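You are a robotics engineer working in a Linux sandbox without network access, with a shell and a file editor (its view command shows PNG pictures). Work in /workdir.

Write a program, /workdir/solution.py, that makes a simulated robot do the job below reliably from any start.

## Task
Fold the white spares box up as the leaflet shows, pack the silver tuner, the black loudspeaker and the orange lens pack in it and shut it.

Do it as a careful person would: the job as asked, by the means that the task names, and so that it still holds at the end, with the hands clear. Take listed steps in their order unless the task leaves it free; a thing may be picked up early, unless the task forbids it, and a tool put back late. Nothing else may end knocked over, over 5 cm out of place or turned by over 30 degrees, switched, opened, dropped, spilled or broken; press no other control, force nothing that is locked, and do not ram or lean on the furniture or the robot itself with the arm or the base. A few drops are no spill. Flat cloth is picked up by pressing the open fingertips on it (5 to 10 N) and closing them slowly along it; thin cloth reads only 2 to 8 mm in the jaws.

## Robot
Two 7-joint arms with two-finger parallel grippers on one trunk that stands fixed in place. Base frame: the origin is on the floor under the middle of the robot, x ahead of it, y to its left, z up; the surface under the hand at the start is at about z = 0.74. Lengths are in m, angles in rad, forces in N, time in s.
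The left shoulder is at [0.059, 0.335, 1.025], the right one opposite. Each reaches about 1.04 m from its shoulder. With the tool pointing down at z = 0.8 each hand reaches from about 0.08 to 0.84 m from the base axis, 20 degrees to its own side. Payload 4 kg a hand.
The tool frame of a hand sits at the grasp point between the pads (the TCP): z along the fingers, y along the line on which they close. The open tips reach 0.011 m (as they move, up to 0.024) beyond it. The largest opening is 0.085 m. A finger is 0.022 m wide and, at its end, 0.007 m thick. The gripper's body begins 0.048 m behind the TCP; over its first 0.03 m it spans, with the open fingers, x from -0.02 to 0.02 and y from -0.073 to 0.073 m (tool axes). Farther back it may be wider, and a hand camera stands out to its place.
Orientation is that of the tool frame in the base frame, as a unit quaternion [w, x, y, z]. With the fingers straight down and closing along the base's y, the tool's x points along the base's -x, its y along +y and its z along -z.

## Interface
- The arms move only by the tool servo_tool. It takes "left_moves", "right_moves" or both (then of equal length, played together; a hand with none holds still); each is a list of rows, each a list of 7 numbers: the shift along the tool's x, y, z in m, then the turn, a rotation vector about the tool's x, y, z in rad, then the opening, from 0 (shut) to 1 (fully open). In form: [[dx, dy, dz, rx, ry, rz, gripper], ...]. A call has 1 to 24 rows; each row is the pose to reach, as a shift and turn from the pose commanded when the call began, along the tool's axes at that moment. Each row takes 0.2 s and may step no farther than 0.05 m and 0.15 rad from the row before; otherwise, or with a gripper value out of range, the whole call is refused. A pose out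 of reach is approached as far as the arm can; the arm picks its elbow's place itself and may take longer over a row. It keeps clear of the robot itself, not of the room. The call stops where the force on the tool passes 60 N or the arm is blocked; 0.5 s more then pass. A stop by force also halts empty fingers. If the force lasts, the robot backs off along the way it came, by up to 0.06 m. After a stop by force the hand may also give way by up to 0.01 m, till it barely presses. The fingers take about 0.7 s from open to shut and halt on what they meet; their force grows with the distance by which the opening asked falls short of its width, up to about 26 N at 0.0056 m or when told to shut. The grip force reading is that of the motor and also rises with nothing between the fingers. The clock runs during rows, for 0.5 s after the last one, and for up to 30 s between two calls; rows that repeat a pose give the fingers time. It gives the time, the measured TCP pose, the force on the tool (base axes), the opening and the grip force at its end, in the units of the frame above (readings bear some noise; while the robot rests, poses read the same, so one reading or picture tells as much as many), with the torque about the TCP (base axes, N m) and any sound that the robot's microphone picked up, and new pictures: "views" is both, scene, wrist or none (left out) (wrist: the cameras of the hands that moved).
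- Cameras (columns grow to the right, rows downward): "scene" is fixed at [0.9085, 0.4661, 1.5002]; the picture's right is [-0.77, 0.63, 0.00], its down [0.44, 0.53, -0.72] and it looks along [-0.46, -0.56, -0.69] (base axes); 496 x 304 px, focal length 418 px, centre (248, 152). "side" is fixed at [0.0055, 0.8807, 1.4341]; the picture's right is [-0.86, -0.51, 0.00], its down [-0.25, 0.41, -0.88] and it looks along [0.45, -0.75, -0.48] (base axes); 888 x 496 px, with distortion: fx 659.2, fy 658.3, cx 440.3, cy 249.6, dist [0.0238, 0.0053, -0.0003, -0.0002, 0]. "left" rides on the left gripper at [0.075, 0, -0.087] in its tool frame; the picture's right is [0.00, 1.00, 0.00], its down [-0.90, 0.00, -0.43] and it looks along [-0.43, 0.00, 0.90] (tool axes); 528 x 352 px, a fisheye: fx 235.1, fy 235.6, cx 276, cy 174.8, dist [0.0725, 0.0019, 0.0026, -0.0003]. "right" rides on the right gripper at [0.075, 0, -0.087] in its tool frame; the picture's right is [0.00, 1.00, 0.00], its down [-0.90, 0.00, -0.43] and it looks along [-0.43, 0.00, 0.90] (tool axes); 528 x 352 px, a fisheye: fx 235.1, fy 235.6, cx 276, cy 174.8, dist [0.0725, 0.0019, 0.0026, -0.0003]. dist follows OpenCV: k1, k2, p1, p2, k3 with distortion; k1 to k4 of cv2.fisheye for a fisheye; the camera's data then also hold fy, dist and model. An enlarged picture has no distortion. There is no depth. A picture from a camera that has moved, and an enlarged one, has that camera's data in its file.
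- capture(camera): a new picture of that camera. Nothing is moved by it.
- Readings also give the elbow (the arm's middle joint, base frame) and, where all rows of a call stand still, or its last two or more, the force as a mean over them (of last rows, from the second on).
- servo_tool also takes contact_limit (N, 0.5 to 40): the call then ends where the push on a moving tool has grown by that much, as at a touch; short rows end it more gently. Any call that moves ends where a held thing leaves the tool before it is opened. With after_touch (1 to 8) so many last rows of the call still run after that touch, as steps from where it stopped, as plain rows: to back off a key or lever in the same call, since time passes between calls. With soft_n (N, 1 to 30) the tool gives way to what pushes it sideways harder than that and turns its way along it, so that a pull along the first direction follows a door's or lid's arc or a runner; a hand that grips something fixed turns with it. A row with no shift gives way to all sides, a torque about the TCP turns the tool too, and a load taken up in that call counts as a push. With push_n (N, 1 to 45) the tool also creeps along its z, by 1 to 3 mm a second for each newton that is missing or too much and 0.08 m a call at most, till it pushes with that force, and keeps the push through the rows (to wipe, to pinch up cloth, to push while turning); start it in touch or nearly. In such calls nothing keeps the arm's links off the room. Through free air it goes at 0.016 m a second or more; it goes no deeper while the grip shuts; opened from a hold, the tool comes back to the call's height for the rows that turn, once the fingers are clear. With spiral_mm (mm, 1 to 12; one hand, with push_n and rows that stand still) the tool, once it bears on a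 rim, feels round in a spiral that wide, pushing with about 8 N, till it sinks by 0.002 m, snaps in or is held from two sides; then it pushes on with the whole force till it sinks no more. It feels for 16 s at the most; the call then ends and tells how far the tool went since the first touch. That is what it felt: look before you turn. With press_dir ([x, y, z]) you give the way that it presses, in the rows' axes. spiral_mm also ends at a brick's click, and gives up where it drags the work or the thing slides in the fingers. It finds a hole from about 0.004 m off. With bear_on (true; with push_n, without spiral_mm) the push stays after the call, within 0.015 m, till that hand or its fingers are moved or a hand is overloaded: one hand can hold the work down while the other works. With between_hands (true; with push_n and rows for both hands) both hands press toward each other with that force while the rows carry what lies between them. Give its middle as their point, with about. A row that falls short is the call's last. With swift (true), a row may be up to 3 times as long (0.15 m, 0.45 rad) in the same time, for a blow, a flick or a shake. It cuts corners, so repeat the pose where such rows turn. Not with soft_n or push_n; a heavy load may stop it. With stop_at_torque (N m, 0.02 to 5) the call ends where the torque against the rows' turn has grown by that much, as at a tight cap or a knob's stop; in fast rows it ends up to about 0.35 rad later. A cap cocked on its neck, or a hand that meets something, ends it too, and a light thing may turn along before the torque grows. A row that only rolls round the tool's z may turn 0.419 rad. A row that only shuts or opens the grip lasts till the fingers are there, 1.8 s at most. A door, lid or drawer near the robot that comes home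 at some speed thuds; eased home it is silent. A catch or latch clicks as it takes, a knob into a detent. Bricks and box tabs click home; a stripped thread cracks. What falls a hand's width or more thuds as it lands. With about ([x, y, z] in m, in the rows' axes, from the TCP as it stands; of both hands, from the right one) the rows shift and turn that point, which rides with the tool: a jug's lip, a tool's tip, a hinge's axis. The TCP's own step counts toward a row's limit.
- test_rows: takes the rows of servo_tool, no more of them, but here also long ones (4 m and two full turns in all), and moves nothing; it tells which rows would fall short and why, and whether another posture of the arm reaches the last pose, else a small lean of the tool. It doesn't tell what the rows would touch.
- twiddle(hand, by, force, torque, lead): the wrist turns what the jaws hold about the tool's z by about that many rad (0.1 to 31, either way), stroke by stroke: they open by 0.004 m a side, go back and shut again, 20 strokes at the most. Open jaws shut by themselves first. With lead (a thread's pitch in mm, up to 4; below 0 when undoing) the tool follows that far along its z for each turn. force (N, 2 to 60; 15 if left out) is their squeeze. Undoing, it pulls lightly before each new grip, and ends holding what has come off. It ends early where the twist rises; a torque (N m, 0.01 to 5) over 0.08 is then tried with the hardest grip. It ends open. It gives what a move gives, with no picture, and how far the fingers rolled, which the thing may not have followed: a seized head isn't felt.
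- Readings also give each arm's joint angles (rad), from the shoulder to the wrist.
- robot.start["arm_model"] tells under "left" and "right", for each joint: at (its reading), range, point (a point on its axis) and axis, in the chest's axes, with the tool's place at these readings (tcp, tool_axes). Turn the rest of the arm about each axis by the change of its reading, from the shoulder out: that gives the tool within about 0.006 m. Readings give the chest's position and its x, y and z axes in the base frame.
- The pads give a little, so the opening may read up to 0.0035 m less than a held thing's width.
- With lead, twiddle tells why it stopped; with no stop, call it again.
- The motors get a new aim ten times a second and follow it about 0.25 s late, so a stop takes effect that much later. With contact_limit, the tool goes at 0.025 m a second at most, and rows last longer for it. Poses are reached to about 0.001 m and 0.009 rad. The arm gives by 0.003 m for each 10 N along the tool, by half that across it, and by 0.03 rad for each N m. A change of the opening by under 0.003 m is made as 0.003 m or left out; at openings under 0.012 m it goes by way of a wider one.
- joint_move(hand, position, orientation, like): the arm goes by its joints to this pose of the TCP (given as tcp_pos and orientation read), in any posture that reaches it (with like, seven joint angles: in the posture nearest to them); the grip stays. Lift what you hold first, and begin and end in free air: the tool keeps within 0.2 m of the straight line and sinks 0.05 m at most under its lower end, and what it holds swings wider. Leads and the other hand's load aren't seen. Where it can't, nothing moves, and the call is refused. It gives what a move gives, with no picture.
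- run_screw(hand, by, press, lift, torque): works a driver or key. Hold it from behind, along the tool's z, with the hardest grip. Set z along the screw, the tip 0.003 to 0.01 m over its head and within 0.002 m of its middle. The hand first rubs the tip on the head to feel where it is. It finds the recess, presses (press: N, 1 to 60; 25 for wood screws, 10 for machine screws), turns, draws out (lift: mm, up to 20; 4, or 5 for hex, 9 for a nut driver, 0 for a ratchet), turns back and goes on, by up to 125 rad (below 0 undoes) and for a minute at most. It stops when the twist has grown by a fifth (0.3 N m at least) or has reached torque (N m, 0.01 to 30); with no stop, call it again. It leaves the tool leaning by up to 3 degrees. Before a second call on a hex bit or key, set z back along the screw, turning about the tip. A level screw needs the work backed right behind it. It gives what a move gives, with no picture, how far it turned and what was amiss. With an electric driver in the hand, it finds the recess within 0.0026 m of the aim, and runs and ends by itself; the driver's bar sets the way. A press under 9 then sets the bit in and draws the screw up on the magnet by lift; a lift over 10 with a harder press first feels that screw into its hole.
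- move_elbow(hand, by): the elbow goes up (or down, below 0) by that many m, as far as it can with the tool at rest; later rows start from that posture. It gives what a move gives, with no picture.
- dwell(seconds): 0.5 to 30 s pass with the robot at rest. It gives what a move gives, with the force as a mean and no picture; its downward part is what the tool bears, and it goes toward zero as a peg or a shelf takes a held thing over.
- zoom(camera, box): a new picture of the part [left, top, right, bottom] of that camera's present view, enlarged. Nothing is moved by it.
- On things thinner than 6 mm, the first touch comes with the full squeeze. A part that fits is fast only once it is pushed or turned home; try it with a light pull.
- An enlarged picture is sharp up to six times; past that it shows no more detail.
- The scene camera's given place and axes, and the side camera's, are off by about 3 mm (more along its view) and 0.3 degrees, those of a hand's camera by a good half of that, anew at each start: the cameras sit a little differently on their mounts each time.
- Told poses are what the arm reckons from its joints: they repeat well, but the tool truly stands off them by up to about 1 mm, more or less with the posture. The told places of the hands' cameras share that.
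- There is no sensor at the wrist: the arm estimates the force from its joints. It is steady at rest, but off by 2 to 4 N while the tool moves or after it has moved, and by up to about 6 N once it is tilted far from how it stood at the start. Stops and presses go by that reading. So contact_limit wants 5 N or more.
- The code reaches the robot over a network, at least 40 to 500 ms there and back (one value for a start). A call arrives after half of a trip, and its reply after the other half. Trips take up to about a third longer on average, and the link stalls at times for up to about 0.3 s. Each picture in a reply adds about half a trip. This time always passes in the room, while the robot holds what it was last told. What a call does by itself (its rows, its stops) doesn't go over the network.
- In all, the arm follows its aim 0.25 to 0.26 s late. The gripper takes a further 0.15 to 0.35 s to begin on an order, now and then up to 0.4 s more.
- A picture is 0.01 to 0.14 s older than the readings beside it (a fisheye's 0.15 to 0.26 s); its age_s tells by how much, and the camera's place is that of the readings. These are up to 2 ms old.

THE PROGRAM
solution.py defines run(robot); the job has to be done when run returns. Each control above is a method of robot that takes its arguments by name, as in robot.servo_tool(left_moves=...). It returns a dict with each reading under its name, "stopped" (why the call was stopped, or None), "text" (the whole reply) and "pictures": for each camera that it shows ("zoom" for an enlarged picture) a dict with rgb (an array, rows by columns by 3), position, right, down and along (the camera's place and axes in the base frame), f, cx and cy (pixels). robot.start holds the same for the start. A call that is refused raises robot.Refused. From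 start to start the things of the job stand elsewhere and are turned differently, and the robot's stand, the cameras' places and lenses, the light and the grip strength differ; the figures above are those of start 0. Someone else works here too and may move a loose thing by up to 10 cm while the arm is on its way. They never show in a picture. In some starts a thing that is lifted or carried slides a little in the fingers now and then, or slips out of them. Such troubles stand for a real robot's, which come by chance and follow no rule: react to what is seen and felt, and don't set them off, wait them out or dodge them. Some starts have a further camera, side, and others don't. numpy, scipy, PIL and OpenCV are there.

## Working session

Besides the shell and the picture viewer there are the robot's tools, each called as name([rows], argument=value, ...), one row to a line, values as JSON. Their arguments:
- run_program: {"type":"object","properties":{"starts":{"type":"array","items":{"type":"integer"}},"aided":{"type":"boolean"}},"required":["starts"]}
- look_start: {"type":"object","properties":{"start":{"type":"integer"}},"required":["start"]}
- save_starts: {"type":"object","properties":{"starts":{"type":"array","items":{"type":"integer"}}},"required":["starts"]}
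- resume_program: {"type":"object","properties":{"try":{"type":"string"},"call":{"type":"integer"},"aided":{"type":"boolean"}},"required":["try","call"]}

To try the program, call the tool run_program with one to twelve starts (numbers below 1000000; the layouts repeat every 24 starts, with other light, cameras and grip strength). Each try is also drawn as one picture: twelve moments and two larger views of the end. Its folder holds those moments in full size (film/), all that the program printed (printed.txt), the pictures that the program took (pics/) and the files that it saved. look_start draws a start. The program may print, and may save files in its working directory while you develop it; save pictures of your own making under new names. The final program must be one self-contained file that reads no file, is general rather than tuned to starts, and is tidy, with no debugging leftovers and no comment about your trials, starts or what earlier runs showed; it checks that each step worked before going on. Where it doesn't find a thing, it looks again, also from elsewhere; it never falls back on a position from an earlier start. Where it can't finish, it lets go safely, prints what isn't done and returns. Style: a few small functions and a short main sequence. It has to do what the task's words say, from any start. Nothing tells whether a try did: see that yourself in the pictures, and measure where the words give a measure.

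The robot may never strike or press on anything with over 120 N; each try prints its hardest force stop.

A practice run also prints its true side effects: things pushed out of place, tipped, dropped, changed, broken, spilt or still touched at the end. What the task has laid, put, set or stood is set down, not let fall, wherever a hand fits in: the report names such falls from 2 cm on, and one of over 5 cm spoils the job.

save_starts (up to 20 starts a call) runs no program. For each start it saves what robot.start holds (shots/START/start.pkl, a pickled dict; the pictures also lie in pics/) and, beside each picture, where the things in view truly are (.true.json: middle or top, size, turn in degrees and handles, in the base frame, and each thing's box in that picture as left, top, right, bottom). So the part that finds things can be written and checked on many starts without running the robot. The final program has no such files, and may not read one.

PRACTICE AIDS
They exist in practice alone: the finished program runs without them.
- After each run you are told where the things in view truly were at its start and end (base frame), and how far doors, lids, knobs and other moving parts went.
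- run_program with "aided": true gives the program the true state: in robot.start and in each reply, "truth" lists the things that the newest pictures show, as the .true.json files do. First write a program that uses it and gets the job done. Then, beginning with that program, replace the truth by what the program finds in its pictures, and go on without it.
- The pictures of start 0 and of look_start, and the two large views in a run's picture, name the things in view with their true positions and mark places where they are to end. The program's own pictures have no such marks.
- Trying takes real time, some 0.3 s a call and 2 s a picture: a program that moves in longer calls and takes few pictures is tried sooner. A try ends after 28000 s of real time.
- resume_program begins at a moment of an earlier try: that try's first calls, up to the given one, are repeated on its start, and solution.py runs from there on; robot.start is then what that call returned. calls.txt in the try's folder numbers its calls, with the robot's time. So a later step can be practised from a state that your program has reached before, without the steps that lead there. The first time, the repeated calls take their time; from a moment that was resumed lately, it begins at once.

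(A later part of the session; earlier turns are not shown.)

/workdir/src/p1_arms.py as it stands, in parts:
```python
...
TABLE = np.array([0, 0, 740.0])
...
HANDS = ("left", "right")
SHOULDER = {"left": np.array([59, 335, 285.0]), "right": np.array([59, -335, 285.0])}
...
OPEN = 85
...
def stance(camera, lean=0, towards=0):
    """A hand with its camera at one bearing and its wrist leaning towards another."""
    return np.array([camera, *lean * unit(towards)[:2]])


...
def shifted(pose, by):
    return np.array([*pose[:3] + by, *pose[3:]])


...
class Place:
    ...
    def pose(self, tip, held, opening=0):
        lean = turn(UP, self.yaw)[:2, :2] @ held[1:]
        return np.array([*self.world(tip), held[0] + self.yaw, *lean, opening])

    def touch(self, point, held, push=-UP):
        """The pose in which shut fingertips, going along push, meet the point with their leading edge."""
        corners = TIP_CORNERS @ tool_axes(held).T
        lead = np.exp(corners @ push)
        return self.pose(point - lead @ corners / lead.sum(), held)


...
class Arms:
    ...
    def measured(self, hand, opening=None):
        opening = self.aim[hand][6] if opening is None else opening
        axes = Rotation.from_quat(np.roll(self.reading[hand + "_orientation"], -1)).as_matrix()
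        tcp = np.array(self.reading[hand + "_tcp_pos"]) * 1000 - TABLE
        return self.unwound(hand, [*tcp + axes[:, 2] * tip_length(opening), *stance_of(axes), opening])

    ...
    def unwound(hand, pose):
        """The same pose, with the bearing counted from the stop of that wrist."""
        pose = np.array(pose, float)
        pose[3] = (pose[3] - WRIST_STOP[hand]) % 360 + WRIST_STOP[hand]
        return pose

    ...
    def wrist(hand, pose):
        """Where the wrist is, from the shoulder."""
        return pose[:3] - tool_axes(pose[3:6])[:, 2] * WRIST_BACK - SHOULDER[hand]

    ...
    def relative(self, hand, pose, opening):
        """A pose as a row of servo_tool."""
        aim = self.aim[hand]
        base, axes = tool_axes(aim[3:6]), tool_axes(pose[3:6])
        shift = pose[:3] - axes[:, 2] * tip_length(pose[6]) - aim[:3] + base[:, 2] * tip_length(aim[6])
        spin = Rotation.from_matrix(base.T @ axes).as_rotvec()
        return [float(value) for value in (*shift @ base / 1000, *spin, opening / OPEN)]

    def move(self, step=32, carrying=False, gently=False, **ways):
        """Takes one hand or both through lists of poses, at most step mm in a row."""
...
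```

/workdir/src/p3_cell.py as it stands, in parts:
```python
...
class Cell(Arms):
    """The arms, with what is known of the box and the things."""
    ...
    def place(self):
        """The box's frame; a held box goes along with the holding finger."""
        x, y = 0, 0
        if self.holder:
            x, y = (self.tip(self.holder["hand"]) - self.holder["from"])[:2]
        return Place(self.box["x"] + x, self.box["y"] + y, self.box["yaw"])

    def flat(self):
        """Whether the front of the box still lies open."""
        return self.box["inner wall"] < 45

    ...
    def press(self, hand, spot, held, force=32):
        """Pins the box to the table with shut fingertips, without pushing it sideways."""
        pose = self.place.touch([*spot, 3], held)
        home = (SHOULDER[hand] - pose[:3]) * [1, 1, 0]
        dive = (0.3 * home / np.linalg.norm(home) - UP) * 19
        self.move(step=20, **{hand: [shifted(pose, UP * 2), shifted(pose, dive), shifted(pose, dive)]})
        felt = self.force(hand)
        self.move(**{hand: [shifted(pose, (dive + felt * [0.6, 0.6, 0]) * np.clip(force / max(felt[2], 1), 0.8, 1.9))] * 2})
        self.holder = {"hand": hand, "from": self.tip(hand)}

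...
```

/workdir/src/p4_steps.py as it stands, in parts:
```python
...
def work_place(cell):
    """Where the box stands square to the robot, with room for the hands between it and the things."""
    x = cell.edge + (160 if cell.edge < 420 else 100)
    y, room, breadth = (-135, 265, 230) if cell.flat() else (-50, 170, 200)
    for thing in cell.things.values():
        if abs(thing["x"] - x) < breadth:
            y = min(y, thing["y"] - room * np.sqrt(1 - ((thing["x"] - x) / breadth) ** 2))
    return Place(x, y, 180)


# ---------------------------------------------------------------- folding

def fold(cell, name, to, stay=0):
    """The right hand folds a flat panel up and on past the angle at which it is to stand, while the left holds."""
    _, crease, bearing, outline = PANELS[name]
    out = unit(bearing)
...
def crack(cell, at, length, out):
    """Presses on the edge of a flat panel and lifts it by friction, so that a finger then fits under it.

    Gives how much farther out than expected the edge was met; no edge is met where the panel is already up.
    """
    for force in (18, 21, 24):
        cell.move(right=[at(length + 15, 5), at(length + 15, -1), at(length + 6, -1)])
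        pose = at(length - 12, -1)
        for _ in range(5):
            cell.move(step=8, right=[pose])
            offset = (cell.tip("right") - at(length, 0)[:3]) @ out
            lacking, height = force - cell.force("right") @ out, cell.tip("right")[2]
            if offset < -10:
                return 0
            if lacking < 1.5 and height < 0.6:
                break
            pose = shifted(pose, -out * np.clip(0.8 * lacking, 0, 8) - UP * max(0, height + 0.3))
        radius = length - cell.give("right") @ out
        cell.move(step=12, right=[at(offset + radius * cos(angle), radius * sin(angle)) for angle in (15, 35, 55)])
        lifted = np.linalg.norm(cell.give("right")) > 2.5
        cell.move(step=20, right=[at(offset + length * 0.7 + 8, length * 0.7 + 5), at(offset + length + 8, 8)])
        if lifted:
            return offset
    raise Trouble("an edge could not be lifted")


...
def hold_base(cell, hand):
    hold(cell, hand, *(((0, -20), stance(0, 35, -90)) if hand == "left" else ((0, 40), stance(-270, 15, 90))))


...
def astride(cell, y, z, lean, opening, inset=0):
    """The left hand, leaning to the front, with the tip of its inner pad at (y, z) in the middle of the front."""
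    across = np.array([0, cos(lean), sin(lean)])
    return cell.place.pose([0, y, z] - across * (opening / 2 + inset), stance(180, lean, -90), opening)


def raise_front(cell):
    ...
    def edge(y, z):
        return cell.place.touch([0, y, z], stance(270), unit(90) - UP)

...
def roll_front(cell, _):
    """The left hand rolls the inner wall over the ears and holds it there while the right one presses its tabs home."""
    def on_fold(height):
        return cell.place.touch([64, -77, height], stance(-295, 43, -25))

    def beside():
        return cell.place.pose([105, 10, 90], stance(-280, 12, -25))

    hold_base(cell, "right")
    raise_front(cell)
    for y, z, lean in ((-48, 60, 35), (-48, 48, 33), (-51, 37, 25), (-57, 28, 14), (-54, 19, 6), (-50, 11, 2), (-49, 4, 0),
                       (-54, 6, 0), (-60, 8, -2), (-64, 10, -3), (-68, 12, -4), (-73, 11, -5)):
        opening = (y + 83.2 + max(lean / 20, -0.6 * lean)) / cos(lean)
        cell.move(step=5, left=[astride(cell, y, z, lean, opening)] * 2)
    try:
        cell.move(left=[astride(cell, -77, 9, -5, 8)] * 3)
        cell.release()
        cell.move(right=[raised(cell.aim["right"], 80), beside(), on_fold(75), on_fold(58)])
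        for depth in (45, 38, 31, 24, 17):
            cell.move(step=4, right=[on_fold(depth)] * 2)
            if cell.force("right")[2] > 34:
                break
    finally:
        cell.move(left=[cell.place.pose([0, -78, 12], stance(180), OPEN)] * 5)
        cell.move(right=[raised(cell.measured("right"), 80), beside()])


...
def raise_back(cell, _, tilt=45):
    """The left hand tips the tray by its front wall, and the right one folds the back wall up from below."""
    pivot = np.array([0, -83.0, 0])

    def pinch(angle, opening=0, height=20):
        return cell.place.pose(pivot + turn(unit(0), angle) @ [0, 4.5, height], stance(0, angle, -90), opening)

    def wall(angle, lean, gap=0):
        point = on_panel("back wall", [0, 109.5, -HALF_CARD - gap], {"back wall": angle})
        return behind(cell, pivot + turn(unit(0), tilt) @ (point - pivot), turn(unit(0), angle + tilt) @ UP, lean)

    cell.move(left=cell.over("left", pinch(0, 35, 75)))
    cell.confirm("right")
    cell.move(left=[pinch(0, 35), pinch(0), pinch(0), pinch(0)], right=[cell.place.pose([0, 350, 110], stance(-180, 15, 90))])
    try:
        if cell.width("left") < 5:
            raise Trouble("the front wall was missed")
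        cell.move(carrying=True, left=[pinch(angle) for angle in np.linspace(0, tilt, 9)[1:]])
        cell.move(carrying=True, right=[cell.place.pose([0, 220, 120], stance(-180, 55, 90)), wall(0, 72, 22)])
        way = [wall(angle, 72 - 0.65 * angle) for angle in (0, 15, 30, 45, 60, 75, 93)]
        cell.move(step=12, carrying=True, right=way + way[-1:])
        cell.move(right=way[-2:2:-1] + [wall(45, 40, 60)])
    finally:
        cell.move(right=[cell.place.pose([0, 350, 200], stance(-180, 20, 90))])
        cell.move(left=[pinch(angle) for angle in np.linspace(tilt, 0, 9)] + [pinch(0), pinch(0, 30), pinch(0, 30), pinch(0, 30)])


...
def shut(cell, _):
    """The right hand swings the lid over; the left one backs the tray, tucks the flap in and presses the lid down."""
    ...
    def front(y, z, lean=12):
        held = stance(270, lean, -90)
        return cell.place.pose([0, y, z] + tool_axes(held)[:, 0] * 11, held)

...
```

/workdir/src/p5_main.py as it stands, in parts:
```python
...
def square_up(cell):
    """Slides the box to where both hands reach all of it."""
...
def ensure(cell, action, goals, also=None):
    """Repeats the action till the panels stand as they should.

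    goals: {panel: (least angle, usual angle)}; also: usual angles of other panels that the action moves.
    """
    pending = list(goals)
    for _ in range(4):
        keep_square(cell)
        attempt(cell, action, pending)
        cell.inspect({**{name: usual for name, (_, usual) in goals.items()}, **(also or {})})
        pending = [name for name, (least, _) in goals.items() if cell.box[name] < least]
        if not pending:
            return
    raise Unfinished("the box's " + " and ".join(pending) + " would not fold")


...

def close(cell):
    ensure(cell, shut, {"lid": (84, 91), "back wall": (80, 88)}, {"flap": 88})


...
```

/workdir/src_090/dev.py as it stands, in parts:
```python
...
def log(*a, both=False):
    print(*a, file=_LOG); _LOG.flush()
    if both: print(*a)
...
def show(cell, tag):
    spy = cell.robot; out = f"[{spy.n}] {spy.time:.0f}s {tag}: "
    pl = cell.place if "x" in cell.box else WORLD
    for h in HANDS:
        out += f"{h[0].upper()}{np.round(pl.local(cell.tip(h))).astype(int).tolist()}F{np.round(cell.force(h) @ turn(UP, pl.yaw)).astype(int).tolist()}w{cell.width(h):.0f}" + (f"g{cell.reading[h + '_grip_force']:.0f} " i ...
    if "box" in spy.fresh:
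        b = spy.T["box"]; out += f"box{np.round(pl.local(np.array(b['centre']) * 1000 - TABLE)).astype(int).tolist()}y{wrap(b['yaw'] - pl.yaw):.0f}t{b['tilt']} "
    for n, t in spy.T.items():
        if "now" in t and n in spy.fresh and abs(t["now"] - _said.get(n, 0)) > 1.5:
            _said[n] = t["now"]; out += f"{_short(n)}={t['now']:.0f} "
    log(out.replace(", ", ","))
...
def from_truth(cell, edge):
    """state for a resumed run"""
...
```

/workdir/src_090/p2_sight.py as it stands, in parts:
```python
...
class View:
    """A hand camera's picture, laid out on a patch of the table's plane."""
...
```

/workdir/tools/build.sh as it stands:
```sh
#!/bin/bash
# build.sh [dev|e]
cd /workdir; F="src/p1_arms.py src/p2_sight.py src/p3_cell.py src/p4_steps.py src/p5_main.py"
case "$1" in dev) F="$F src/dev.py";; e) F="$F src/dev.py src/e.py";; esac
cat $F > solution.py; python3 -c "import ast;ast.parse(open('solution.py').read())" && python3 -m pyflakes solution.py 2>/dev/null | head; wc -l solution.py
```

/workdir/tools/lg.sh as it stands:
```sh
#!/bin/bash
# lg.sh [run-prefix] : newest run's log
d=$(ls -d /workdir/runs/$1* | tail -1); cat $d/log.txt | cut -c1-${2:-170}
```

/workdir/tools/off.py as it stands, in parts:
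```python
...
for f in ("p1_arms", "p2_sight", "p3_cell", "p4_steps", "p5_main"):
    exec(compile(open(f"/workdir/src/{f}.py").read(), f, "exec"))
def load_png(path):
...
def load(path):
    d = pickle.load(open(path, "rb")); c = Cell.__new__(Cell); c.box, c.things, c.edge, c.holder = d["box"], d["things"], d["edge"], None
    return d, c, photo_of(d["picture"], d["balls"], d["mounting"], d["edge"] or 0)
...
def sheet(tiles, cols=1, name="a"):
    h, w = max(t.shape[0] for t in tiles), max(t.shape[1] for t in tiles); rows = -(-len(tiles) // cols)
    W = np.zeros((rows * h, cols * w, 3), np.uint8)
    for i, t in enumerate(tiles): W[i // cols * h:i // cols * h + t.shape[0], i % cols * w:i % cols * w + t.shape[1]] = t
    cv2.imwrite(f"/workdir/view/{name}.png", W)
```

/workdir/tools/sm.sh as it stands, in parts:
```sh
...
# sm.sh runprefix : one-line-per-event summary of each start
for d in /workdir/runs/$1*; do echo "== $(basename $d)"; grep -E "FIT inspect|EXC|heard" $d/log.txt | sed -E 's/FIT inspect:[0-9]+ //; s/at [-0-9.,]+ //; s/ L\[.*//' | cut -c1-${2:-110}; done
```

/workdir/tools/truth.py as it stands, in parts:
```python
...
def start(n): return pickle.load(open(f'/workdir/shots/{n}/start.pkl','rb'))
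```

```bash
cd /workdir; sh tools/lg.sh 094 200 | grep -v "run:"; ls runs/094_start10/pics | tail -3; python3 - <<'EOF'
import sys; sys.path.insert(0, "/workdir/tools")
from off import *
T=[]
for s in (10,18,6,1,16,23,0,2):
    d = pickle.load(open(f"/workdir/shots/{s}/start.pkl","rb"))
    v = View(d["pictures"]["right"], [], (200,-1000),(1000,200), 4)
    im = np.uint8(np.clip(v.rgb[..., ::-1],0,255)).copy()
    for y in range(-900,200,100): im[int((y+1000)/4), :, ] = (0,0,255) if y==-600 else (0,255,255) if y==-800 else im[int((y+1000)/4), :, ]
    T.append(im.transpose(1,0,2)[::-1,::-1].copy())
sheet(T,4)
EOF
```

```text
resumed {'base': 0, 'front wall': 89, 'wall top': 88, 'inner wall': 92, 'back wall': 90, 'lid': -1, 'flap': 54, 'near side': 90, 'near front ear': 90, 'near back ear': 90, 'near wing': 98, 'far side':
start elbow [ 301. -569. 1273.] wrist [ 551. -526.  347.] [-0.761, 0.948, -0.682, 1.524, 0.145, 0.923, 0.182]
0.2 elbow [ 299. -586. 1258.] wrist [ 551. -537.  337.] [-0.801, 0.993, -0.735, 1.511, 0.138, 0.937, 0.197]
0.30000000000000004 elbow [ 298. -593. 1251.] wrist [ 551. -542.  332.] [-0.813, 1.012, -0.747, 1.504, 0.122, 0.946, 0.213]
0.4 elbow [ 298. -600. 1243.] wrist [ 552. -549.  324.] [-0.827, 1.037, -0.763, 1.494, 0.106, 0.958, 0.232]
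0.5 elbow [ 298. -606. 1236.] wrist [ 552. -554.  318.] [-0.838, 1.056, -0.775, 1.487, 0.094, 0.965, 0.246]
0.6000000000000001 elbow [ 297. -612. 1227.] wrist [ 552. -558.  310.] [-0.852, 1.08, -0.789, 1.48, 0.08, 0.972, 0.265]
0.7 elbow [ 297. -618. 1220.] wrist [ 551. -562.  303.] [-0.86, 1.1, -0.799, 1.477, 0.068, 0.977, 0.278]
0.8 elbow [ 298. -624. 1210.] wrist [ 552. -567.  295.] [-0.871, 1.126, -0.812, 1.466, 0.056, 0.991, 0.295]
0.9000000000000001 elbow [ 298. -629. 1201.] wrist [ 553. -571.  286.] [-0.88, 1.148, -0.824, 1.459, 0.042, 0.997, 0.311]
   > the right upper arm leant on something, up to 12 N
1.0 elbow [ 298. -634. 1192.] wrist [ 553. -574.  279.] [-0.887, 1.173, -0.834, 1.447, 0.028, 1.011, 0.325]
335_right.png
346_scene.json
346_scene.png
```

View /workdir/view/a.png

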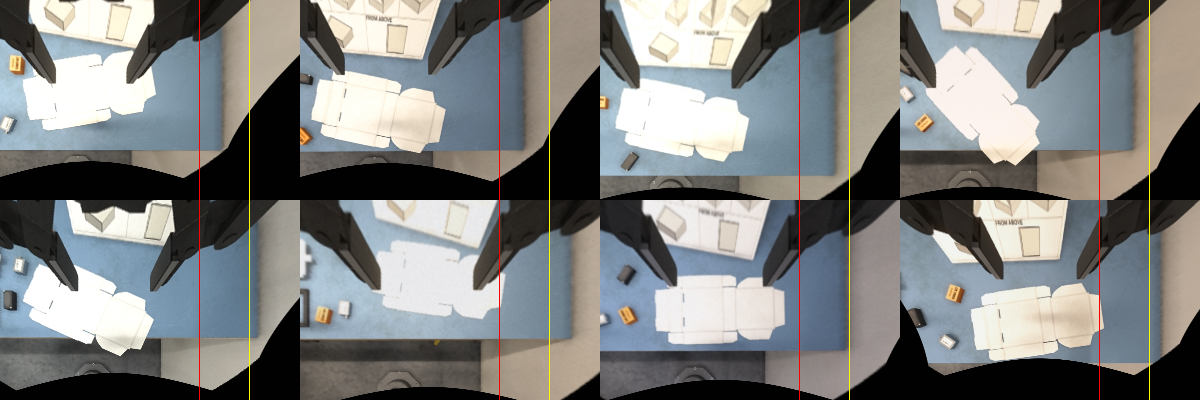

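```bash
cd /workdir
cat > tools/ed.py <<'EOF'
A, V, C, S, M, D = ["/workdir/src/" + n for n in ("p1_arms.py", "p2_sight.py", "p3_cell.py", "p4_steps.py", "p5_main.py", "dev.py")]
def sub(path, old, new):
    s = open(path).read(); assert s.count(old) == 1, (path, s.count(old), old); open(path, "w").write(s.replace(old, new))
def block(path, start, end, new):
    s = open(path).read(); i = s.index(start); j = s.index(end, i) if end else len(s); open(path, "w").write(s[:i] + new + s[j:])
EOF
python3 - <<'EOF'
import sys; sys.path.insert(0, "/workdir/tools")
from ed import *
sub(S, '''    y, room, breadth = (-135, 265, 230) if cell.flat() else (-50, 170, 200)
''', '''    y, room, breadth = (-135, 265, 230) if cell.flat() else (-20 if cell.things else 30, 170, 200)
''')
sub(S, '''# ---------------------------------------------------------------- folding
''', '''# ---------------------------------------------------------------- folding

OFF_MIDDLE = -15  # the left hand works the front here, which leaves room for the right one beside it

''')
sub(S, "((0, 40), stance(-270, 15, 90))", "((OFF_MIDDLE, 40), stance(-270, 15, 90))")
sub(S, '''with the tip of its inner pad at (y, z) in the middle of the front."""''', '''with the tip of its inner pad at (y, z)."""''')
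sub(S, "cell.place.pose([0, y, z] - across", "cell.place.pose([OFF_MIDDLE, y, z] - across")
sub(S, "cell.place.touch([0, y, z], stance(270)", "cell.place.touch([OFF_MIDDLE, y, z], stance(270)")
sub(S, "cell.place.touch([64, -77, height], stance(-295, 43, -25))", "cell.place.touch([69, -77, height], stance(-270, 30, 0))")
sub(S, "cell.place.pose([105, 10, 90], stance(-280, 12, -25))", "cell.place.pose([95, 10, 90], stance(-270, 12, 0))")
sub(S, "cell.place.pose([0, -78, 12], stance(180), OPEN)", "cell.place.pose([OFF_MIDDLE, -78, 12], stance(180), OPEN)")
sub(S, "cell.place.pose([0, 220, 120], stance(-180, 55, 90))", "cell.place.pose([0, 190, 110], stance(-180, 50, 90))")
sub(S, "cell.place.pose([0, 350, 200], stance(-180, 20, 90))", "cell.place.pose([0, 350, 200], stance(-180, 14, 90))")
sub(C, '''        self.move(**{hand: [shifted(pose, (dive + felt * [0.6, 0.6, 0]) * np.clip(force / max(felt[2], 1), 0.8, 1.9))] * 2})
''', '''        dive = dive + felt * [0.6, 0.6, 0]
        dive *= np.clip(force / max(felt[2], 1), 0.8, 35 / np.linalg.norm(dive))
        self.move(**{hand: [shifted(pose, dive)] * 2})
''')
sub(M, "for _ in range(4):\n        keep_square", "for _ in range(5):\n        keep_square")
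sub(M, '''def close(cell):
''', '''def close(cell):
    square_up(cell)
''')
sub(D, '''    if "box" in spy.fresh:
''', '''    ey = cell.reading["right_elbow"][1] * 1000
    if ey < -585: out += f"ELBOW{ey:.0f} "
    if "box" in spy.fresh:
''')
EOF
sh tools/build.sh dev
```

```text
1186 solution.py
```

run_program(starts=[6,10,23,5], aided=true)

```text
start 6: the program ran to its end; ended at 218 s after 117 calls; force stops 2, the hardest at 74 N; side effects: none; picture: runs/095_start6/film.png
truly, at the start (base frame, m): white spares box middle [0.527, -0.063, 0.741], turned 168.0 degrees; silver tuner middle [0.386, 0.232, 0.748], turned -5.0 degrees; white spares box inside top [0.526, -0.065, 0.743], turned 168.0 degrees; black loudspeaker middle [0.353, 0.073, 0.749], turned -36.0 degrees; orange lens pack middle [0.582, 0.191, 0.75], turned -94.0 degrees; white spares box right back ear middle [0.396, -0.144, 0.741], turned to 0.0 degrees (shut 90.0, open 0.0); black panel frame middle [0.416, 0.415, 0.744], turned -90.0 degrees; white spares box back wall middle [0.505, -0.167, 0.741], turned to -0.0 degrees (shut 90.0, open 0.0); small diffuser middle [0.596, 0.405, 0.761], turned -90.0 degrees; white spares box right side middle [0.418, -0.04, 0.741], turned to 0.0 degrees (shut 90.0, open 0.0); white spares box right lid wing middle [0.385, -0.249, 0.741], turned to 0.0 degrees (shut 90.0, open 0.0); white spares box lid middle [0.484, -0.266, 0.741], turned to 0.0 degrees (shut 90.0, open 0.0); white spares box left back ear middle [0.614, -0.189, 0.741], turned to 0.0 degrees (shut 90.0, open 0.0); white spares box inner wall middle [0.56, 0.095, 0.741], turned to 0.0 degrees (shut 90.0, open 0.0); white spares box right front ear middle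 [0.44, 0.065, 0.741], turned to -0.0 degrees (shut 90.0, open 0.0); white spares box left side middle [0.635, -0.086, 0.741], turned to 0.0 degrees (shut 90.0, open 0.0)
truly, at the end (base frame, m): white spares box middle [0.45, -0.166, 0.741], turned -179.0 degrees; silver tuner middle [0.386, 0.232, 0.748], turned -5.0 degrees; white spares box inside top [0.45, -0.168, 0.743], turned -179.0 degrees; black loudspeaker middle [0.353, 0.073, 0.749], turned -36.0 degrees; orange lens pack middle [0.582, 0.191, 0.75], turned -94.0 degrees; white spares box right back ear middle [0.389, -0.247, 0.769], turned to 85.6 degrees (shut 90.0, open 0.0); white spares box right side middle [0.36, -0.167, 0.766], turned to 82.9 degrees (shut 90.0, open 0.0); white spares box inner wall middle [0.447, -0.004, 0.742], turned to -0.0 degrees (shut 90.0, open 0.0); white spares box wall top middle [0.448, -0.032, 0.742], turned to -0.0 degrees (shut 90.0, open 0.0); white spares box back wall middle [0.451, -0.272, 0.742], turned to 0.0 degrees (shut 90.0, open 0.0); white spares box left back ear middle [0.513, -0.245, 0.769], turned to 87.0 degrees (shut 90.0, open 0.0); white spares box front wall middle [0.448, -0.06, 0.742], turned to 0.1 degrees (shut 90.0, open 0.0); white spares box right lid wing middle [0.352, -0.378, 0.742], turned to 0.0 degrees (shut 90.0, open 0.0); white spares box right front ear middle [0.34, -0.067, 0.764], turned to -39.8 degrees (shut 90.0, open 0.0); white spares box left front ear middle [0.556, -0.064, 0.763], turned to -39.7 degrees (shut 90.0, open 0.0); white spares box lid middle [0.453, -0.373, 0.742], turned to -0.0 degrees (shut 90.0, open 0.0)
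truly, parts that move: white spares box right back ear turns from 90 (shut) to 0 (open) degrees: 0 at the start, -77.9 to 167.3 on the way, 85.6 at the end; white spares box back wall turns from 90 (shut) to 0 (open) degrees: -0 at the start, -0 to 0.2 on the way, 0 at the end; white spares box right side turns from 90 (shut) to 0 (open) degrees: 0 at the start, 0 to 160.8 on the way, 82.9 at the end; white spares box right lid wing turns from 90 (shut) to 0 (open) degrees: 0 at the start, 0 to 0 on the way, 0 at the end; white spares box lid turns from 90 (shut) to 0 (open) degrees: 0 at the start, -0.2 to 0 on the way, -0 at the end; white spares box left back ear turns from 90 (shut) to 0 (open) degrees: 0 at the start, -78.9 to 168.3 on the way, 87 at the end; white spares box inner wall turns from 90 (shut) to 0 (open) degrees: 0 at the start, 0 to 0 on the way, -0 at the end; white spares box right front ear turns from 90 (shut) to 0 (open) degrees: -0 at the start, -77.9 to 0.4 on the way, -39.8 at the end
turn_front_ears: a pose is out of reach
turn_front_ears: stopped in row 7 (right hand): the force on the tool passed its limit at 73 N (the readings are from after the stop); the commanded pose is now the measured one
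turn_front_ears: a pose is out of reach
turn_front_ears: stopped in row 7 (right hand): the force on the tool passed its limit at 74 N (the readings are from after the stop); the commanded pose is now the measured one
turn_front_ears: a pose is out of reach
Stopped: the box's near front ear and far front ear would not fold. Not done: folding the tray, folding the lid, packing, shutting the box

start 10: the program ran to its end; ended at 599 s after 281 calls; force stops 1, the hardest at 60 N; side effects: none; picture: runs/095_start10/film.png
truly, at the start (base frame, m): white spares box middle [0.627, -0.091, 0.741], turned -170.0 degrees; silver tuner middle [0.494, 0.158, 0.748], turned 156.0 degrees; white spares box inside top [0.627, -0.093, 0.743], turned -170.0 degrees; black loudspeaker middle [0.457, 0.229, 0.749], turned -164.0 degrees; orange lens pack middle [0.726, 0.119, 0.75], turned 176.0 degrees; white spares box right back ear middle [0.536, -0.215, 0.741], turned to 0.0 degrees (shut 90.0, open 0.0); white spares box right side middle [0.517, -0.111, 0.741], turned to 0.0 degrees (shut 90.0, open 0.0); white spares box back wall middle [0.645, -0.196, 0.741], turned to -0.0 degrees (shut 90.0, open 0.0); white spares box right lid wing middle [0.564, -0.316, 0.741], turned to 0.0 degrees (shut 90.0, open 0.0); white spares box right front ear middle [0.499, -0.005, 0.741], turned to -0.0 degrees (shut 90.0, open 0.0); black panel frame middle [0.516, 0.465, 0.744], turned -90.0 degrees; white spares box lid middle [0.663, -0.296, 0.741], turned to 0.0 degrees (shut 90.0, open 0.0); white spares box front wall middle [0.609, 0.013, 0.741], turned to -0.0 degrees (shut 90.0, open 0.0); small diffuser middle [0.696, 0.455, 0.761], turned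 -90.0 degrees; white spares box wall top middle [0.604, 0.041, 0.741], turned to -0.0 degrees (shut 90.0, open 0.0); white spares box left back ear middle [0.754, -0.176, 0.741], turned to 0.0 degrees (shut 90.0, open 0.0)
truly, at the end (base frame, m): white spares box middle [0.553, 0.035, 0.741], turned -180.0 degrees; silver tuner middle [0.58, 0.052, 0.751], turned 180.0 degrees; white spares box inside top [0.553, 0.033, 0.743], turned -180.0 degrees; black loudspeaker middle [0.551, -0.006, 0.752], turned -180.0 degrees; orange lens pack middle [0.514, 0.053, 0.753], turned -179.0 degrees; white spares box right back ear middle [0.494, -0.044, 0.766], turned to 89.6 degrees (shut 90.0, open 0.0); white spares box wall top middle [0.553, 0.113, 0.791], turned to 82.6 degrees (shut 90.0, open 0.0); white spares box back wall middle [0.553, -0.048, 0.766], turned to 87.6 degrees (shut 90.0, open 0.0); black panel frame middle [0.516, 0.465, 0.744], turned -90.0 degrees; white spares box front wall middle [0.553, 0.117, 0.766], turned to 89.5 degrees (shut 90.0, open 0.0); white spares box inner wall middle [0.553, 0.109, 0.767], turned to 96.5 degrees (shut 90.0, open 0.0); white spares box right lid wing middle [0.473, 0.03, 0.769], turned to 97.9 degrees (shut 90.0, open 0.0); white spares box left front ear middle [0.61, 0.113, 0.766], turned to 89.6 degrees (shut 90.0, open 0.0); white spares box lid flap middle [0.553, 0.105, 0.765], turned to 85.4 degrees (shut 90.0, open 0.0); white spares box right front ear middle [0.495, 0.113, 0.766], turned to 89.6 degrees (shut 90.0, open 0.0); white spares box right side middle [0.466, 0.035, 0.766], turned to 89.6 degrees (shut 90.0, open 0.0)
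truly, parts that move: white spares box right back ear turns from 90 (shut) to 0 (open) degrees: 0 at the start, -75.8 to 168.2 on the way, 89.6 at the end; white spares box right side turns from 90 (shut) to 0 (open) degrees: 0 at the start, 0 to 159.9 on the way, 89.6 at the end; white spares box back wall turns from 90 (shut) to 0 (open) degrees: -0 at the start, -2 to 90.5 on the way, 87.6 at the end; white spares box right lid wing turns from 90 (shut) to 0 (open) degrees: 0 at the start, 0 to 167.5 on the way, 97.9 at the end; white spares box right front ear turns from 90 (shut) to 0 (open) degrees: -0 at the start, -75.8 to 169.1 on the way, 89.6 at the end; white spares box lid turns from 90 (shut) to 0 (open) degrees: 0 at the start, -0.9 to 94.3 on the way, 94.3 at the end; white spares box front wall turns from 90 (shut) to 0 (open) degrees: -0 at the start, -0 to 91.8 on the way, 89.5 at the end; white spares box wall top turns from 90 (shut) to 0 (open) degrees: -0 at the start, -0.1 to 90.3 on the way, 82.6 at the end
raise_sides: stopped in row 4 (left hand): the force on the tool passed its limit at 60 N (the readings are from after the stop); the commanded pose is now the measured one
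The box is folded, packed and shut.

start 23: the program ran to its end; ended at 795 s after 357 calls; force stops 0; side effects: none; picture: runs/095_start23/film.png
truly, at the start (base frame, m): white spares box middle [0.684, -0.292, 0.741], turned 171.0 degrees; silver tuner middle [0.556, 0.004, 0.748], turned 174.0 degrees; white spares box inside top [0.684, -0.293, 0.743], turned 171.0 degrees; black loudspeaker middle [0.761, 0.003, 0.749], turned -141.0 degrees; orange lens pack middle [0.535, 0.084, 0.75], turned 167.0 degrees; black panel frame middle [0.566, 0.265, 0.744], turned -90.0 degrees; small diffuser middle [0.746, 0.255, 0.761], turned -90.0 degrees; plate rest middle [0.746, 0.255, 0.75], turned -90.0 degrees; white spares box right back ear middle [0.559, -0.38, 0.741], turned to 0.0 degrees (shut 90.0, open 0.0); white spares box right side middle [0.574, -0.275, 0.741], turned to 0.0 degrees (shut 90.0, open 0.0); white spares box right front ear middle [0.59, -0.169, 0.741], turned to -0.0 degrees (shut 90.0, open 0.0); white spares box right lid wing middle [0.553, -0.485, 0.741], turned to 0.0 degrees (shut 90.0, open 0.0); white spares box inner wall middle [0.708, -0.132, 0.741], turned to 0.0 degrees (shut 90.0, open 0.0); white spares box back wall middle [0.668, -0.397, 0.741], turned to -0.0 degrees (shut 90.0, open 0.0); white spares box wall top middle [0.704, -0.159, 0.741], turned to -0.0 degrees (shut 90.0, open 0.0); short light strip middle [0.543, 0.49, 0.758], turned -90.0 degrees
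truly, at the end (base frame, m): white spares box middle [0.545, 0.041, 0.741], turned -180.0 degrees; silver tuner middle [0.576, 0.062, 0.751], turned -180.0 degrees; white spares box inside top [0.545, 0.039, 0.743], turned -180.0 degrees; black loudspeaker middle [0.543, 0.004, 0.752], turned -180.0 degrees; orange lens pack middle [0.507, 0.062, 0.753], turned -179.0 degrees; black panel frame middle [0.566, 0.265, 0.744], turned -90.0 degrees; white spares box right back ear middle [0.486, -0.038, 0.766], turned to 89.4 degrees (shut 90.0, open 0.0); short light strip middle [0.543, 0.49, 0.758], turned -90.0 degrees; white spares box wall top middle [0.544, 0.119, 0.791], turned to 90.1 degrees (shut 90.0, open 0.0); white spares box back wall middle [0.545, -0.042, 0.766], turned to 87.6 degrees (shut 90.0, open 0.0); white spares box right lid wing middle [0.465, 0.036, 0.769], turned to 98.2 degrees (shut 90.0, open 0.0); white spares box front wall middle [0.544, 0.123, 0.766], turned to 89.4 degrees (shut 90.0, open 0.0); white spares box right side middle [0.458, 0.04, 0.766], turned to 89.9 degrees (shut 90.0, open 0.0); white spares box inner wall middle [0.544, 0.115, 0.766], turned to 89.1 degrees (shut 90.0, open 0.0); white spares box lid middle [0.545, 0.034, 0.788], turned to 94.5 degrees (shut 90.0, open 0.0); white spares box right front ear middle [0.487, 0.119, 0.766], turned to 89.6 degrees (shut 90.0, open 0.0)
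truly, parts that move: white spares box right back ear turns from 90 (shut) to 0 (open) degrees: 0 at the start, -78.6 to 168.6 on the way, 89.4 at the end; white spares box right side turns from 90 (shut) to 0 (open) degrees: 0 at the start, -0.2 to 161 on the way, 89.9 at the end; white spares box right front ear turns from 90 (shut) to 0 (open) degrees: -0 at the start, -78.6 to 167.5 on the way, 89.6 at the end; white spares box right lid wing turns from 90 (shut) to 0 (open) degrees: 0 at the start, -0.2 to 169 on the way, 98.2 at the end; white spares box inner wall turns from 90 (shut) to 0 (open) degrees: 0 at the start, 0 to 107.9 on the way, 89.1 at the end; white spares box back wall turns from 90 (shut) to 0 (open) degrees: -0 at the start, -2.2 to 90.5 on the way, 87.6 at the end; white spares box wall top turns from 90 (shut) to 0 (open) degrees: -0 at the start, -0 to 97.2 on the way, 90.1 at the end; white spares box front wall turns from 90 (shut) to 0 (open) degrees: -0 at the start, -0 to 91.3 on the way, 89.4 at the end
Stopped: the box's lid would not fold. Not done: shutting the box

start 5: the program ran to its end; ended at 619 s after 298 calls; force stops 0; side effects: none; picture: runs/095_start5/film.png
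truly, at the start (base frame, m): white spares box middle [0.543, -0.268, 0.741], turned 147.0 degrees; silver tuner middle [0.552, 0.082, 0.748], turned 99.0 degrees; white spares box inside top [0.542, -0.27, 0.743], turned 147.0 degrees; black loudspeaker middle [0.695, -0.048, 0.749], turned 148.0 degrees; orange lens pack middle [0.672, 0.052, 0.75], turned 174.0 degrees; white spares box back wall middle [0.484, -0.357, 0.741], turned to -0.0 degrees (shut 90.0, open 0.0); white spares box lid middle [0.428, -0.441, 0.741], turned to 0.0 degrees (shut 90.0, open 0.0); white spares box left back ear middle [0.577, -0.417, 0.741], turned to 0.0 degrees (shut 90.0, open 0.0); white spares box left lid wing middle [0.511, -0.499, 0.741], turned to 0.0 degrees (shut 90.0, open 0.0); white spares box right back ear middle [0.392, -0.295, 0.741], turned to 0.0 degrees (shut 90.0, open 0.0); white spares box right lid wing middle [0.342, -0.388, 0.741], turned to 0.0 degrees (shut 90.0, open 0.0); white spares box lid flap middle [0.375, -0.521, 0.741], turned to 0.0 degrees (shut 90.0, open 0.0); white spares box left side middle [0.635, -0.329, 0.741], turned to 0.0 degrees (shut 90.0, open 0.0); white spares box right side middle [0.45, -0.207, 0.741], turned to 0.0 degrees (shut 90.0, open 0.0); black panel frame middle [0.466, 0.315, 0.744], turned -90.0 degrees; white spares box front wall middle [0.601, -0.179, 0.741], turned to -0.0 degrees (shut 90.0, open 0.0)
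truly, at the end (base frame, m): white spares box middle [0.505, 0.034, 0.741], turned -180.0 degrees; silver tuner middle [0.534, 0.052, 0.751], turned -179.0 degrees; white spares box inside top [0.505, 0.033, 0.743], turned -180.0 degrees; black loudspeaker middle [0.507, -0.006, 0.752], turned -180.0 degrees; orange lens pack middle [0.471, 0.052, 0.753], turned -179.0 degrees; black panel frame middle [0.466, 0.315, 0.744], turned -90.0 degrees; small diffuser middle [0.646, 0.305, 0.761], turned -90.0 degrees; white spares box right back ear middle [0.447, -0.045, 0.766], turned to 89.4 degrees (shut 90.0, open 0.0); white spares box wall top middle [0.505, 0.113, 0.791], turned to 82.2 degrees (shut 90.0, open 0.0); white spares box back wall middle [0.506, -0.048, 0.766], turned to 87.8 degrees (shut 90.0, open 0.0); white spares box front wall middle [0.505, 0.116, 0.766], turned to 89.5 degrees (shut 90.0, open 0.0); white spares box right lid wing middle [0.427, 0.029, 0.769], turned to 100.0 degrees (shut 90.0, open 0.0); white spares box inner wall middle [0.505, 0.109, 0.767], turned to 96.9 degrees (shut 90.0, open 0.0); white spares box right side middle [0.419, 0.034, 0.766], turned to 89.5 degrees (shut 90.0, open 0.0); white spares box left front ear middle [0.562, 0.113, 0.766], turned to 89.6 degrees (shut 90.0, open 0.0); white spares box lid middle [0.505, 0.028, 0.788], turned to 93.9 degrees (shut 90.0, open 0.0)
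truly, parts that move: white spares box back wall turns from 90 (shut) to 0 (open) degrees: -0 at the start, -2.2 to 90.5 on the way, 87.8 at the end; white spares box lid turns from 90 (shut) to 0 (open) degrees: 0 at the start, -1 to 93.9 on the way, 93.9 at the end; white spares box left back ear turns from 90 (shut) to 0 (open) degrees: 0 at the start, -78.9 to 167.4 on the way, 89.4 at the end; white spares box left lid wing turns from 90 (shut) to 0 (open) degrees: 0 at the start, 0 to 168.1 on the way, 97.8 at the end; white spares box right back ear turns from 90 (shut) to 0 (open) degrees: 0 at the start, -77.9 to 168.3 on the way, 89.4 at the end; white spares box right lid wing turns from 90 (shut) to 0 (open) degrees: 0 at the start, 0 to 167.6 on the way, 100 at the end; white spares box lid flap turns from 90 (shut) to 0 (open) degrees: 0 at the start, 0 to 108.1 on the way, 85.9 at the end; white spares box left side turns from 90 (shut) to 0 (open) degrees: 0 at the start, 0 to 161.2 on the way, 89.1 at the end
The box is folded, packed and shut.
```

```bash
cd /workdir; grep -B3 -A1 "EXC" runs/095_start6/log.txt | head -14 | cut -c1-260; for s in 10 23 5; do echo == $s; grep -E "FIT inspect" runs/095_start$s/log.txt | sed -E 's/FIT inspect:[0-9]+ //; s/at [-0-9.,]+ //' | tail -n +3 | cut -c1-110; grep -oE "ELBOW-[0-9]+" runs/095_start$s/log.txt | sort | tail -1; done
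```

```text
[83] 152s press:599: L[0,-268,150]F[1,1,-2]w0 R[-15,30,5]F[1,-5,35]w0 box[1,-1,1]y0t0 
[84] 153s press:603: L[1,-268,150]F[1,1,-1]w0 R[-15,30,5]F[1,-1,32]w0 box[1,-1,1]y0t0 
   > left hand out of reach, approached as far as the arm can: row 8 (row 8: the arm would meet the other arm; short by 0.017 m and 0.052 rad)
[85] 156s sweep_ear:735 EXC a pose is out of reach: L[127,-85,89]F[1,-1,-1]w0 R[-15,30,5]F[0,-1,32]w0 box[1,-1,1]y0t0 
[86] 157s let_go:617: L[126,-85,90]F[1,1,0]w0 R[-11,28,74]F[0,-1,-2]w0 box[3,-1,2]y0t0 
--
[89] 165s hold:741: L[-3,-271,149]F[0,1,0]w0 R[-12,28,61]F[0,0,0]w0 box[0,-2,2]y0t0 
[90] FIT confirm:532 q0.69 at 456.8,-164.1,180.5 err 1.6,0.1,-0.2 
   > stopped in row 7 (right hand): the force on the tool passed its limit at 73 N (the readings are from after the stop); the commanded pose is now the measured one
[91] 168s press:599 EXC stopped in row 7 (right hand): the force on the tool passed : L[-3,-271,149]F[1,1,0]w0 R[-10,29,5]F[1,0,3]w0 box[0,-1,1]y0t0 
[92] 169s let_go:617: L[-3,-271,150]F[1,0,0]w0 R[-10,28,90]F[-1,-2,-2]w0 box[0,-1,1]y0t0 
--
[97] 180s press:599: L[1,-271,150]F[1,2,0]w0 R[-14,29,5]F[1,-3,34]w0 box[1,-1,1]y0t0 
[98] 181s press:603: L[1,-271,150]F[1,2,0]w0 R[-14,29,5]F[1,-1,33]w0 box[1,-1,1]y0t0 
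== 10
[36] q0.80 err 0.4,-1.6,-0.1 
[48] q0.80 err 0.2,-0.9,0.0 NS -6(0) FS 3 NFE 3(0) FFE -2(0) NBE -3(0) FBE -4(0) 
[84] q0.73 err 0.6,-1.0,-0.3 NS 85(88) FS 86(88) NFE -36(-39) FFE -39(-40) NBE -36(-39) FBE -40 
[97] q0.75 err 1.1,-1.2,-0.1 NBE 72(87) FBE 83(87) NS 81(83) FS 82 
[110] q0.77 err 1.5,-1.0,0.0 NFE 67(88) FFE 89(88) NS 82(84) FS 83 
[142] q0.62 err 0.5,-2.1,0.0 FW 87(89) WT 32(89) IW 45(90) 
[150] q0.74 err 1.4,-0.7,-0.2 
[162] q0.74 err -0.9,-1.8,0.4 BW 26(27) 
[205] q0.70 err -0.6,0.6,0.5 NW 98(98) FW 98 F 50(52) BW 22(24) 
[221] q0.70 err -0.1,0.8,0.5 
[237] q0.69 err -0.6,0.6,0.5 
[253] q0.72 err -0.1,1.1,0.4 
[261] q0.70 err -0.4,0.2,0.6 
[281] q0.65 err 0.4,0.0,0.1 L 91 BW 86(88) F 88(85) 
ELBOW-586
== 23
[37] q0.75 err 0.4,0.2,-0.0 
[70] q0.72 err 0.3,-0.2,0.3 NS 86(90) FS 90(89) NFE -59(-41) FFE -40(-40) NBE -30(-41) FBE -42 
[83] q0.73 err 0.8,0.0,-0.1 NBE 87(88) FBE 85(88) NS 80(85) FS 86 
[96] q0.74 err 1.3,0.4,-0.3 NFE 85(88) FFE 84(88) NS 73(85) FS 85 
[131] q0.71 err -1.9,-0.7,0.7 FW 87(90) WT 56(95) IW 45(84) 
[139] q0.69 err -0.4,0.5,0.1 
[151] q0.70 err -1.4,1.3,0.3 BW 26(26) 
[194] q0.64 err -0.0,2.1,-0.2 NW 98(98) FW 104 F 56(54) BW 24(23) 
[210] q0.63 err -0.0,1.7,-0.2 
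[226] q0.64 err 0.5,2.1,-0.2 
[242] q0.65 err -0.5,2.1,0.0 
[258] q0.65 err -0.3,2.4,0.0 
[266] q0.62 err -0.1,2.0,0.0 
[284] q0.51 err -1.6,3.4,0.6 L 82 BW 91(88) F 88 
[302] q0.53 err -1.6,4.4,0.1 L 82(94) BW 91(88) F 88 
[320] q0.49 err -0.6,3.6,1.2 L 82(94) BW 91(88) F 88 
[338] q0.59 err -1.6,2.9,0.4 L 82(94) BW 92(88) F 88 
[356] q0.56 err -1.6,0.9,0.4 L 82(94) BW 92(88) F 88 
ELBOW-669
== 5
[35] q0.76 err 0.1,-0.8,-0.1 
[71] q0.70 err -1.6,-1.3,0.1 NS 97(88) FS 88(87) NFE -42(-40) FFE -40(-39) NBE -45(-40) FBE -40 
[84] q0.73 err -1.0,1.4,0.2 NBE 85(87) FBE 84(86) NS 84(83) FS 85 
[97] q0.74 err -0.0,-0.9,-0.1 NFE 61(87) FFE 88(89) NS 85(84) FS 84 
[129] q0.62 err 1.7,-0.2,0.0 FW 87(89) WT 56(89) IW 45(90) 
[137] q0.70 err 0.9,-0.4,-0.4 
[149] q0.72 err 1.1,-0.0,-0.1 BW 26(26) 
[188] q0.68 err -1.2,0.1,0.9 NW 88(97) FW 96 F 46(49) BW 20(23) 
[204] q0.71 err -0.6,0.8,0.4 NW 93(100) FW 102 F 50(49) BW 22(23) 
[221] q0.71 err -0.6,0.7,0.1 
[237] q0.70 err -0.1,1.7,0.1 
[253] q0.70 err -0.1,1.5,0.2 
[269] q0.72 err -0.3,1.7,0.2 
[277] q0.73 err 0.1,1.0,-0.2 
[298] q0.64 err -0.4,0.6,0.2 L 91 BW 100(88) F 88(86) 
ELBOW-696
```

```bash
cd /workdir; python3 - <<'EOF'
import cv2, numpy as np
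ims=[cv2.imread(f"/workdir/runs/{p}.png") for p in ("095_start23/fit284","095_start23/fit356","095_start5/fit298","095_start10/fit281")]
h=max(i.shape[0] for i in ims); w=max(i.shape[1] for i in ims); W=np.zeros((2*h,2*w,3),np.uint8)
for k,i in enumerate(ims): W[k//2*h:k//2*h+i.shape[0],k%2*w:k%2*w+i.shape[1]]=i
cv2.imwrite("/workdir/view/a.png",W)
EOF
grep -E "sweep_ear|hold:" runs/095_start6/log.txt | head -12 | cut -c1-140
```

```text
[39] 72s hold:741: L[1,-14,78]F[0,2,0]w0 R[108,67,200]F[-1,-1,-1]w0 box[0,-2,2]y0t0 
[68] 120s hold:741: L[0,-14,79]F[0,1,0]w0 R[98,72,199]F[0,-3,-2]w0 box[0,-2,1]y0t0 
[72] 126s sweep_ear:735: L[1,-15,4]F[0,0,33]w0 R[135,72,9]F[0,-1,-1]w0 box[0,-2,1]y0t0 
[73] 130s sweep_ear:736: L[1,-15,4]F[0,0,33]w0 R[67,44,9]F[-1,0,-2]w0 box[0,-2,1]y0t0 NBE=167 NS=83 
[74] 132s sweep_ear:737: L[1,-15,4]F[0,0,33]w0 R[46,91,80]F[0,-1,-3]w0 box[0,-2,1]y0t0 NBE=86 
[75] 135s sweep_ear:735: L[1,-15,4]F[0,0,33]w0 R[-135,72,9]F[0,-3,-2]w0 box[0,-2,1]y0t0 
[76] 138s sweep_ear:736: L[1,-15,4]F[0,1,33]w0 R[-67,44,9]F[1,0,-2]w0 box[0,-2,1]y0t0 FBE=168 FS=83 
[77] 140s sweep_ear:737: L[1,-15,4]F[0,1,33]w0 R[-46,91,80]F[-1,-1,-2]w0 box[0,-2,1]y0t0 FBE=87 
[81] 150s hold:741: L[0,-268,150]F[1,1,-1]w0 R[-15,29,78]F[1,-1,-2]w0 box[1,-1,1]y0t0 
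[85] 156s sweep_ear:735 EXC a pose is out of reach: L[127,-85,89]F[1,-1,-1]w0 R[-15,30,5]F[0,-1,32]w0 box[1,-1,1]y0t0 
[89] 165s hold:741: L[-3,-271,149]F[0,1,0]w0 R[-12,28,61]F[0,0,0]w0 box[0,-2,2]y0t0 
[95] 177s hold:741: L[0,-270,150]F[1,2,0]w0 R[-15,29,78]F[0,-1,-2]w0 box[1,-1,1]y0t0 
```

View /workdir/view/a.png

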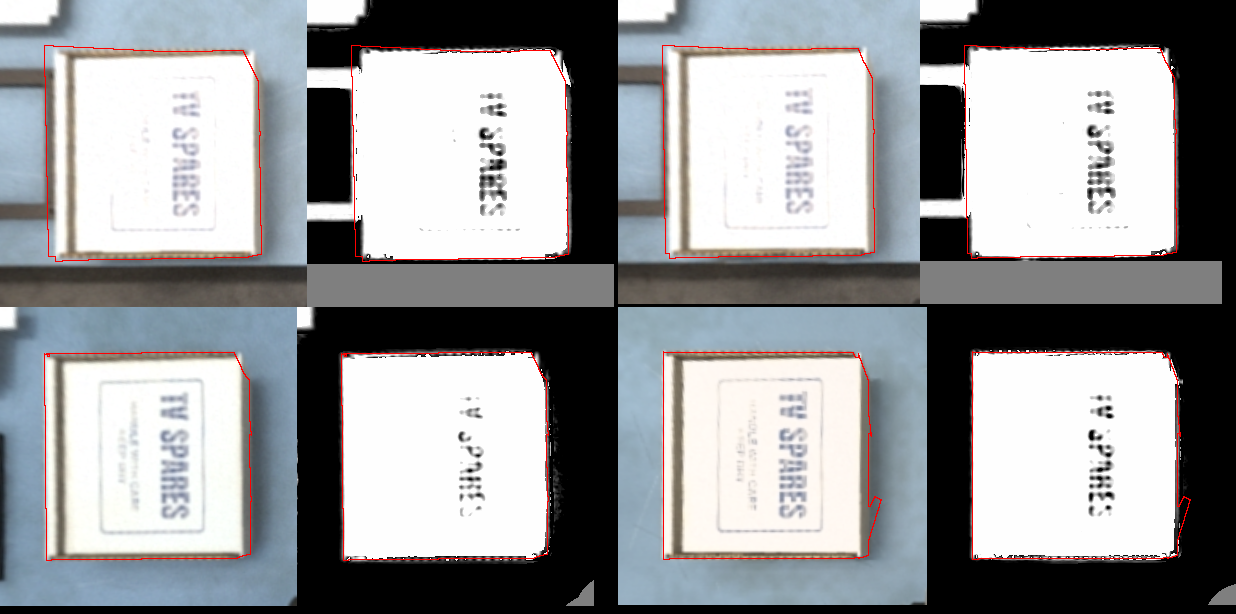

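```bash
cd /workdir; cat > src/e.py <<'EOF'
def test(cell, hand, way):
    rows = [cell.relative(hand, cell.unwound(hand, p), p[6]) for p in way]
    return cell.robot.test_rows(**{hand + "_moves": rows})["text"]
def run(robot):
    cell = Cell(robot); from_truth(cell, 300)
    def say(t):
        for h in HANDS: log(t, h, "elbow", np.round(np.array(cell.reading[h + "_elbow"]) * 1000 - TABLE), "wrist", np.round(cell.wrist(h, cell.measured(h)) + SHOULDER[h]), cell.reading[h + "_joint angles"])
    for held in (stance(-270, 15, 90), stance(-270, 25, 90), stance(-240, 15, 90), stance(-180, 15, 90), stance(-180, 25, 90)):
        cell.move(right=[cell.place.touch([-15, 40, 20], held)]); say(str(held))
        for cam, lean in ((0, 8), (0, 15), (180, 8)):
            log("   ", cam, lean, test(cell, "left", [cell.place.pose([135, -72, 85], stance(cam, lean, -90)), cell.place.pose([135, -72, 9], stance(cam, lean, -90)), cell.place.pose([67, -44, 9], stance(cam, lean, -90))])[:130])
EOF
sh tools/build.sh e
```

```text
1197 solution.py
```

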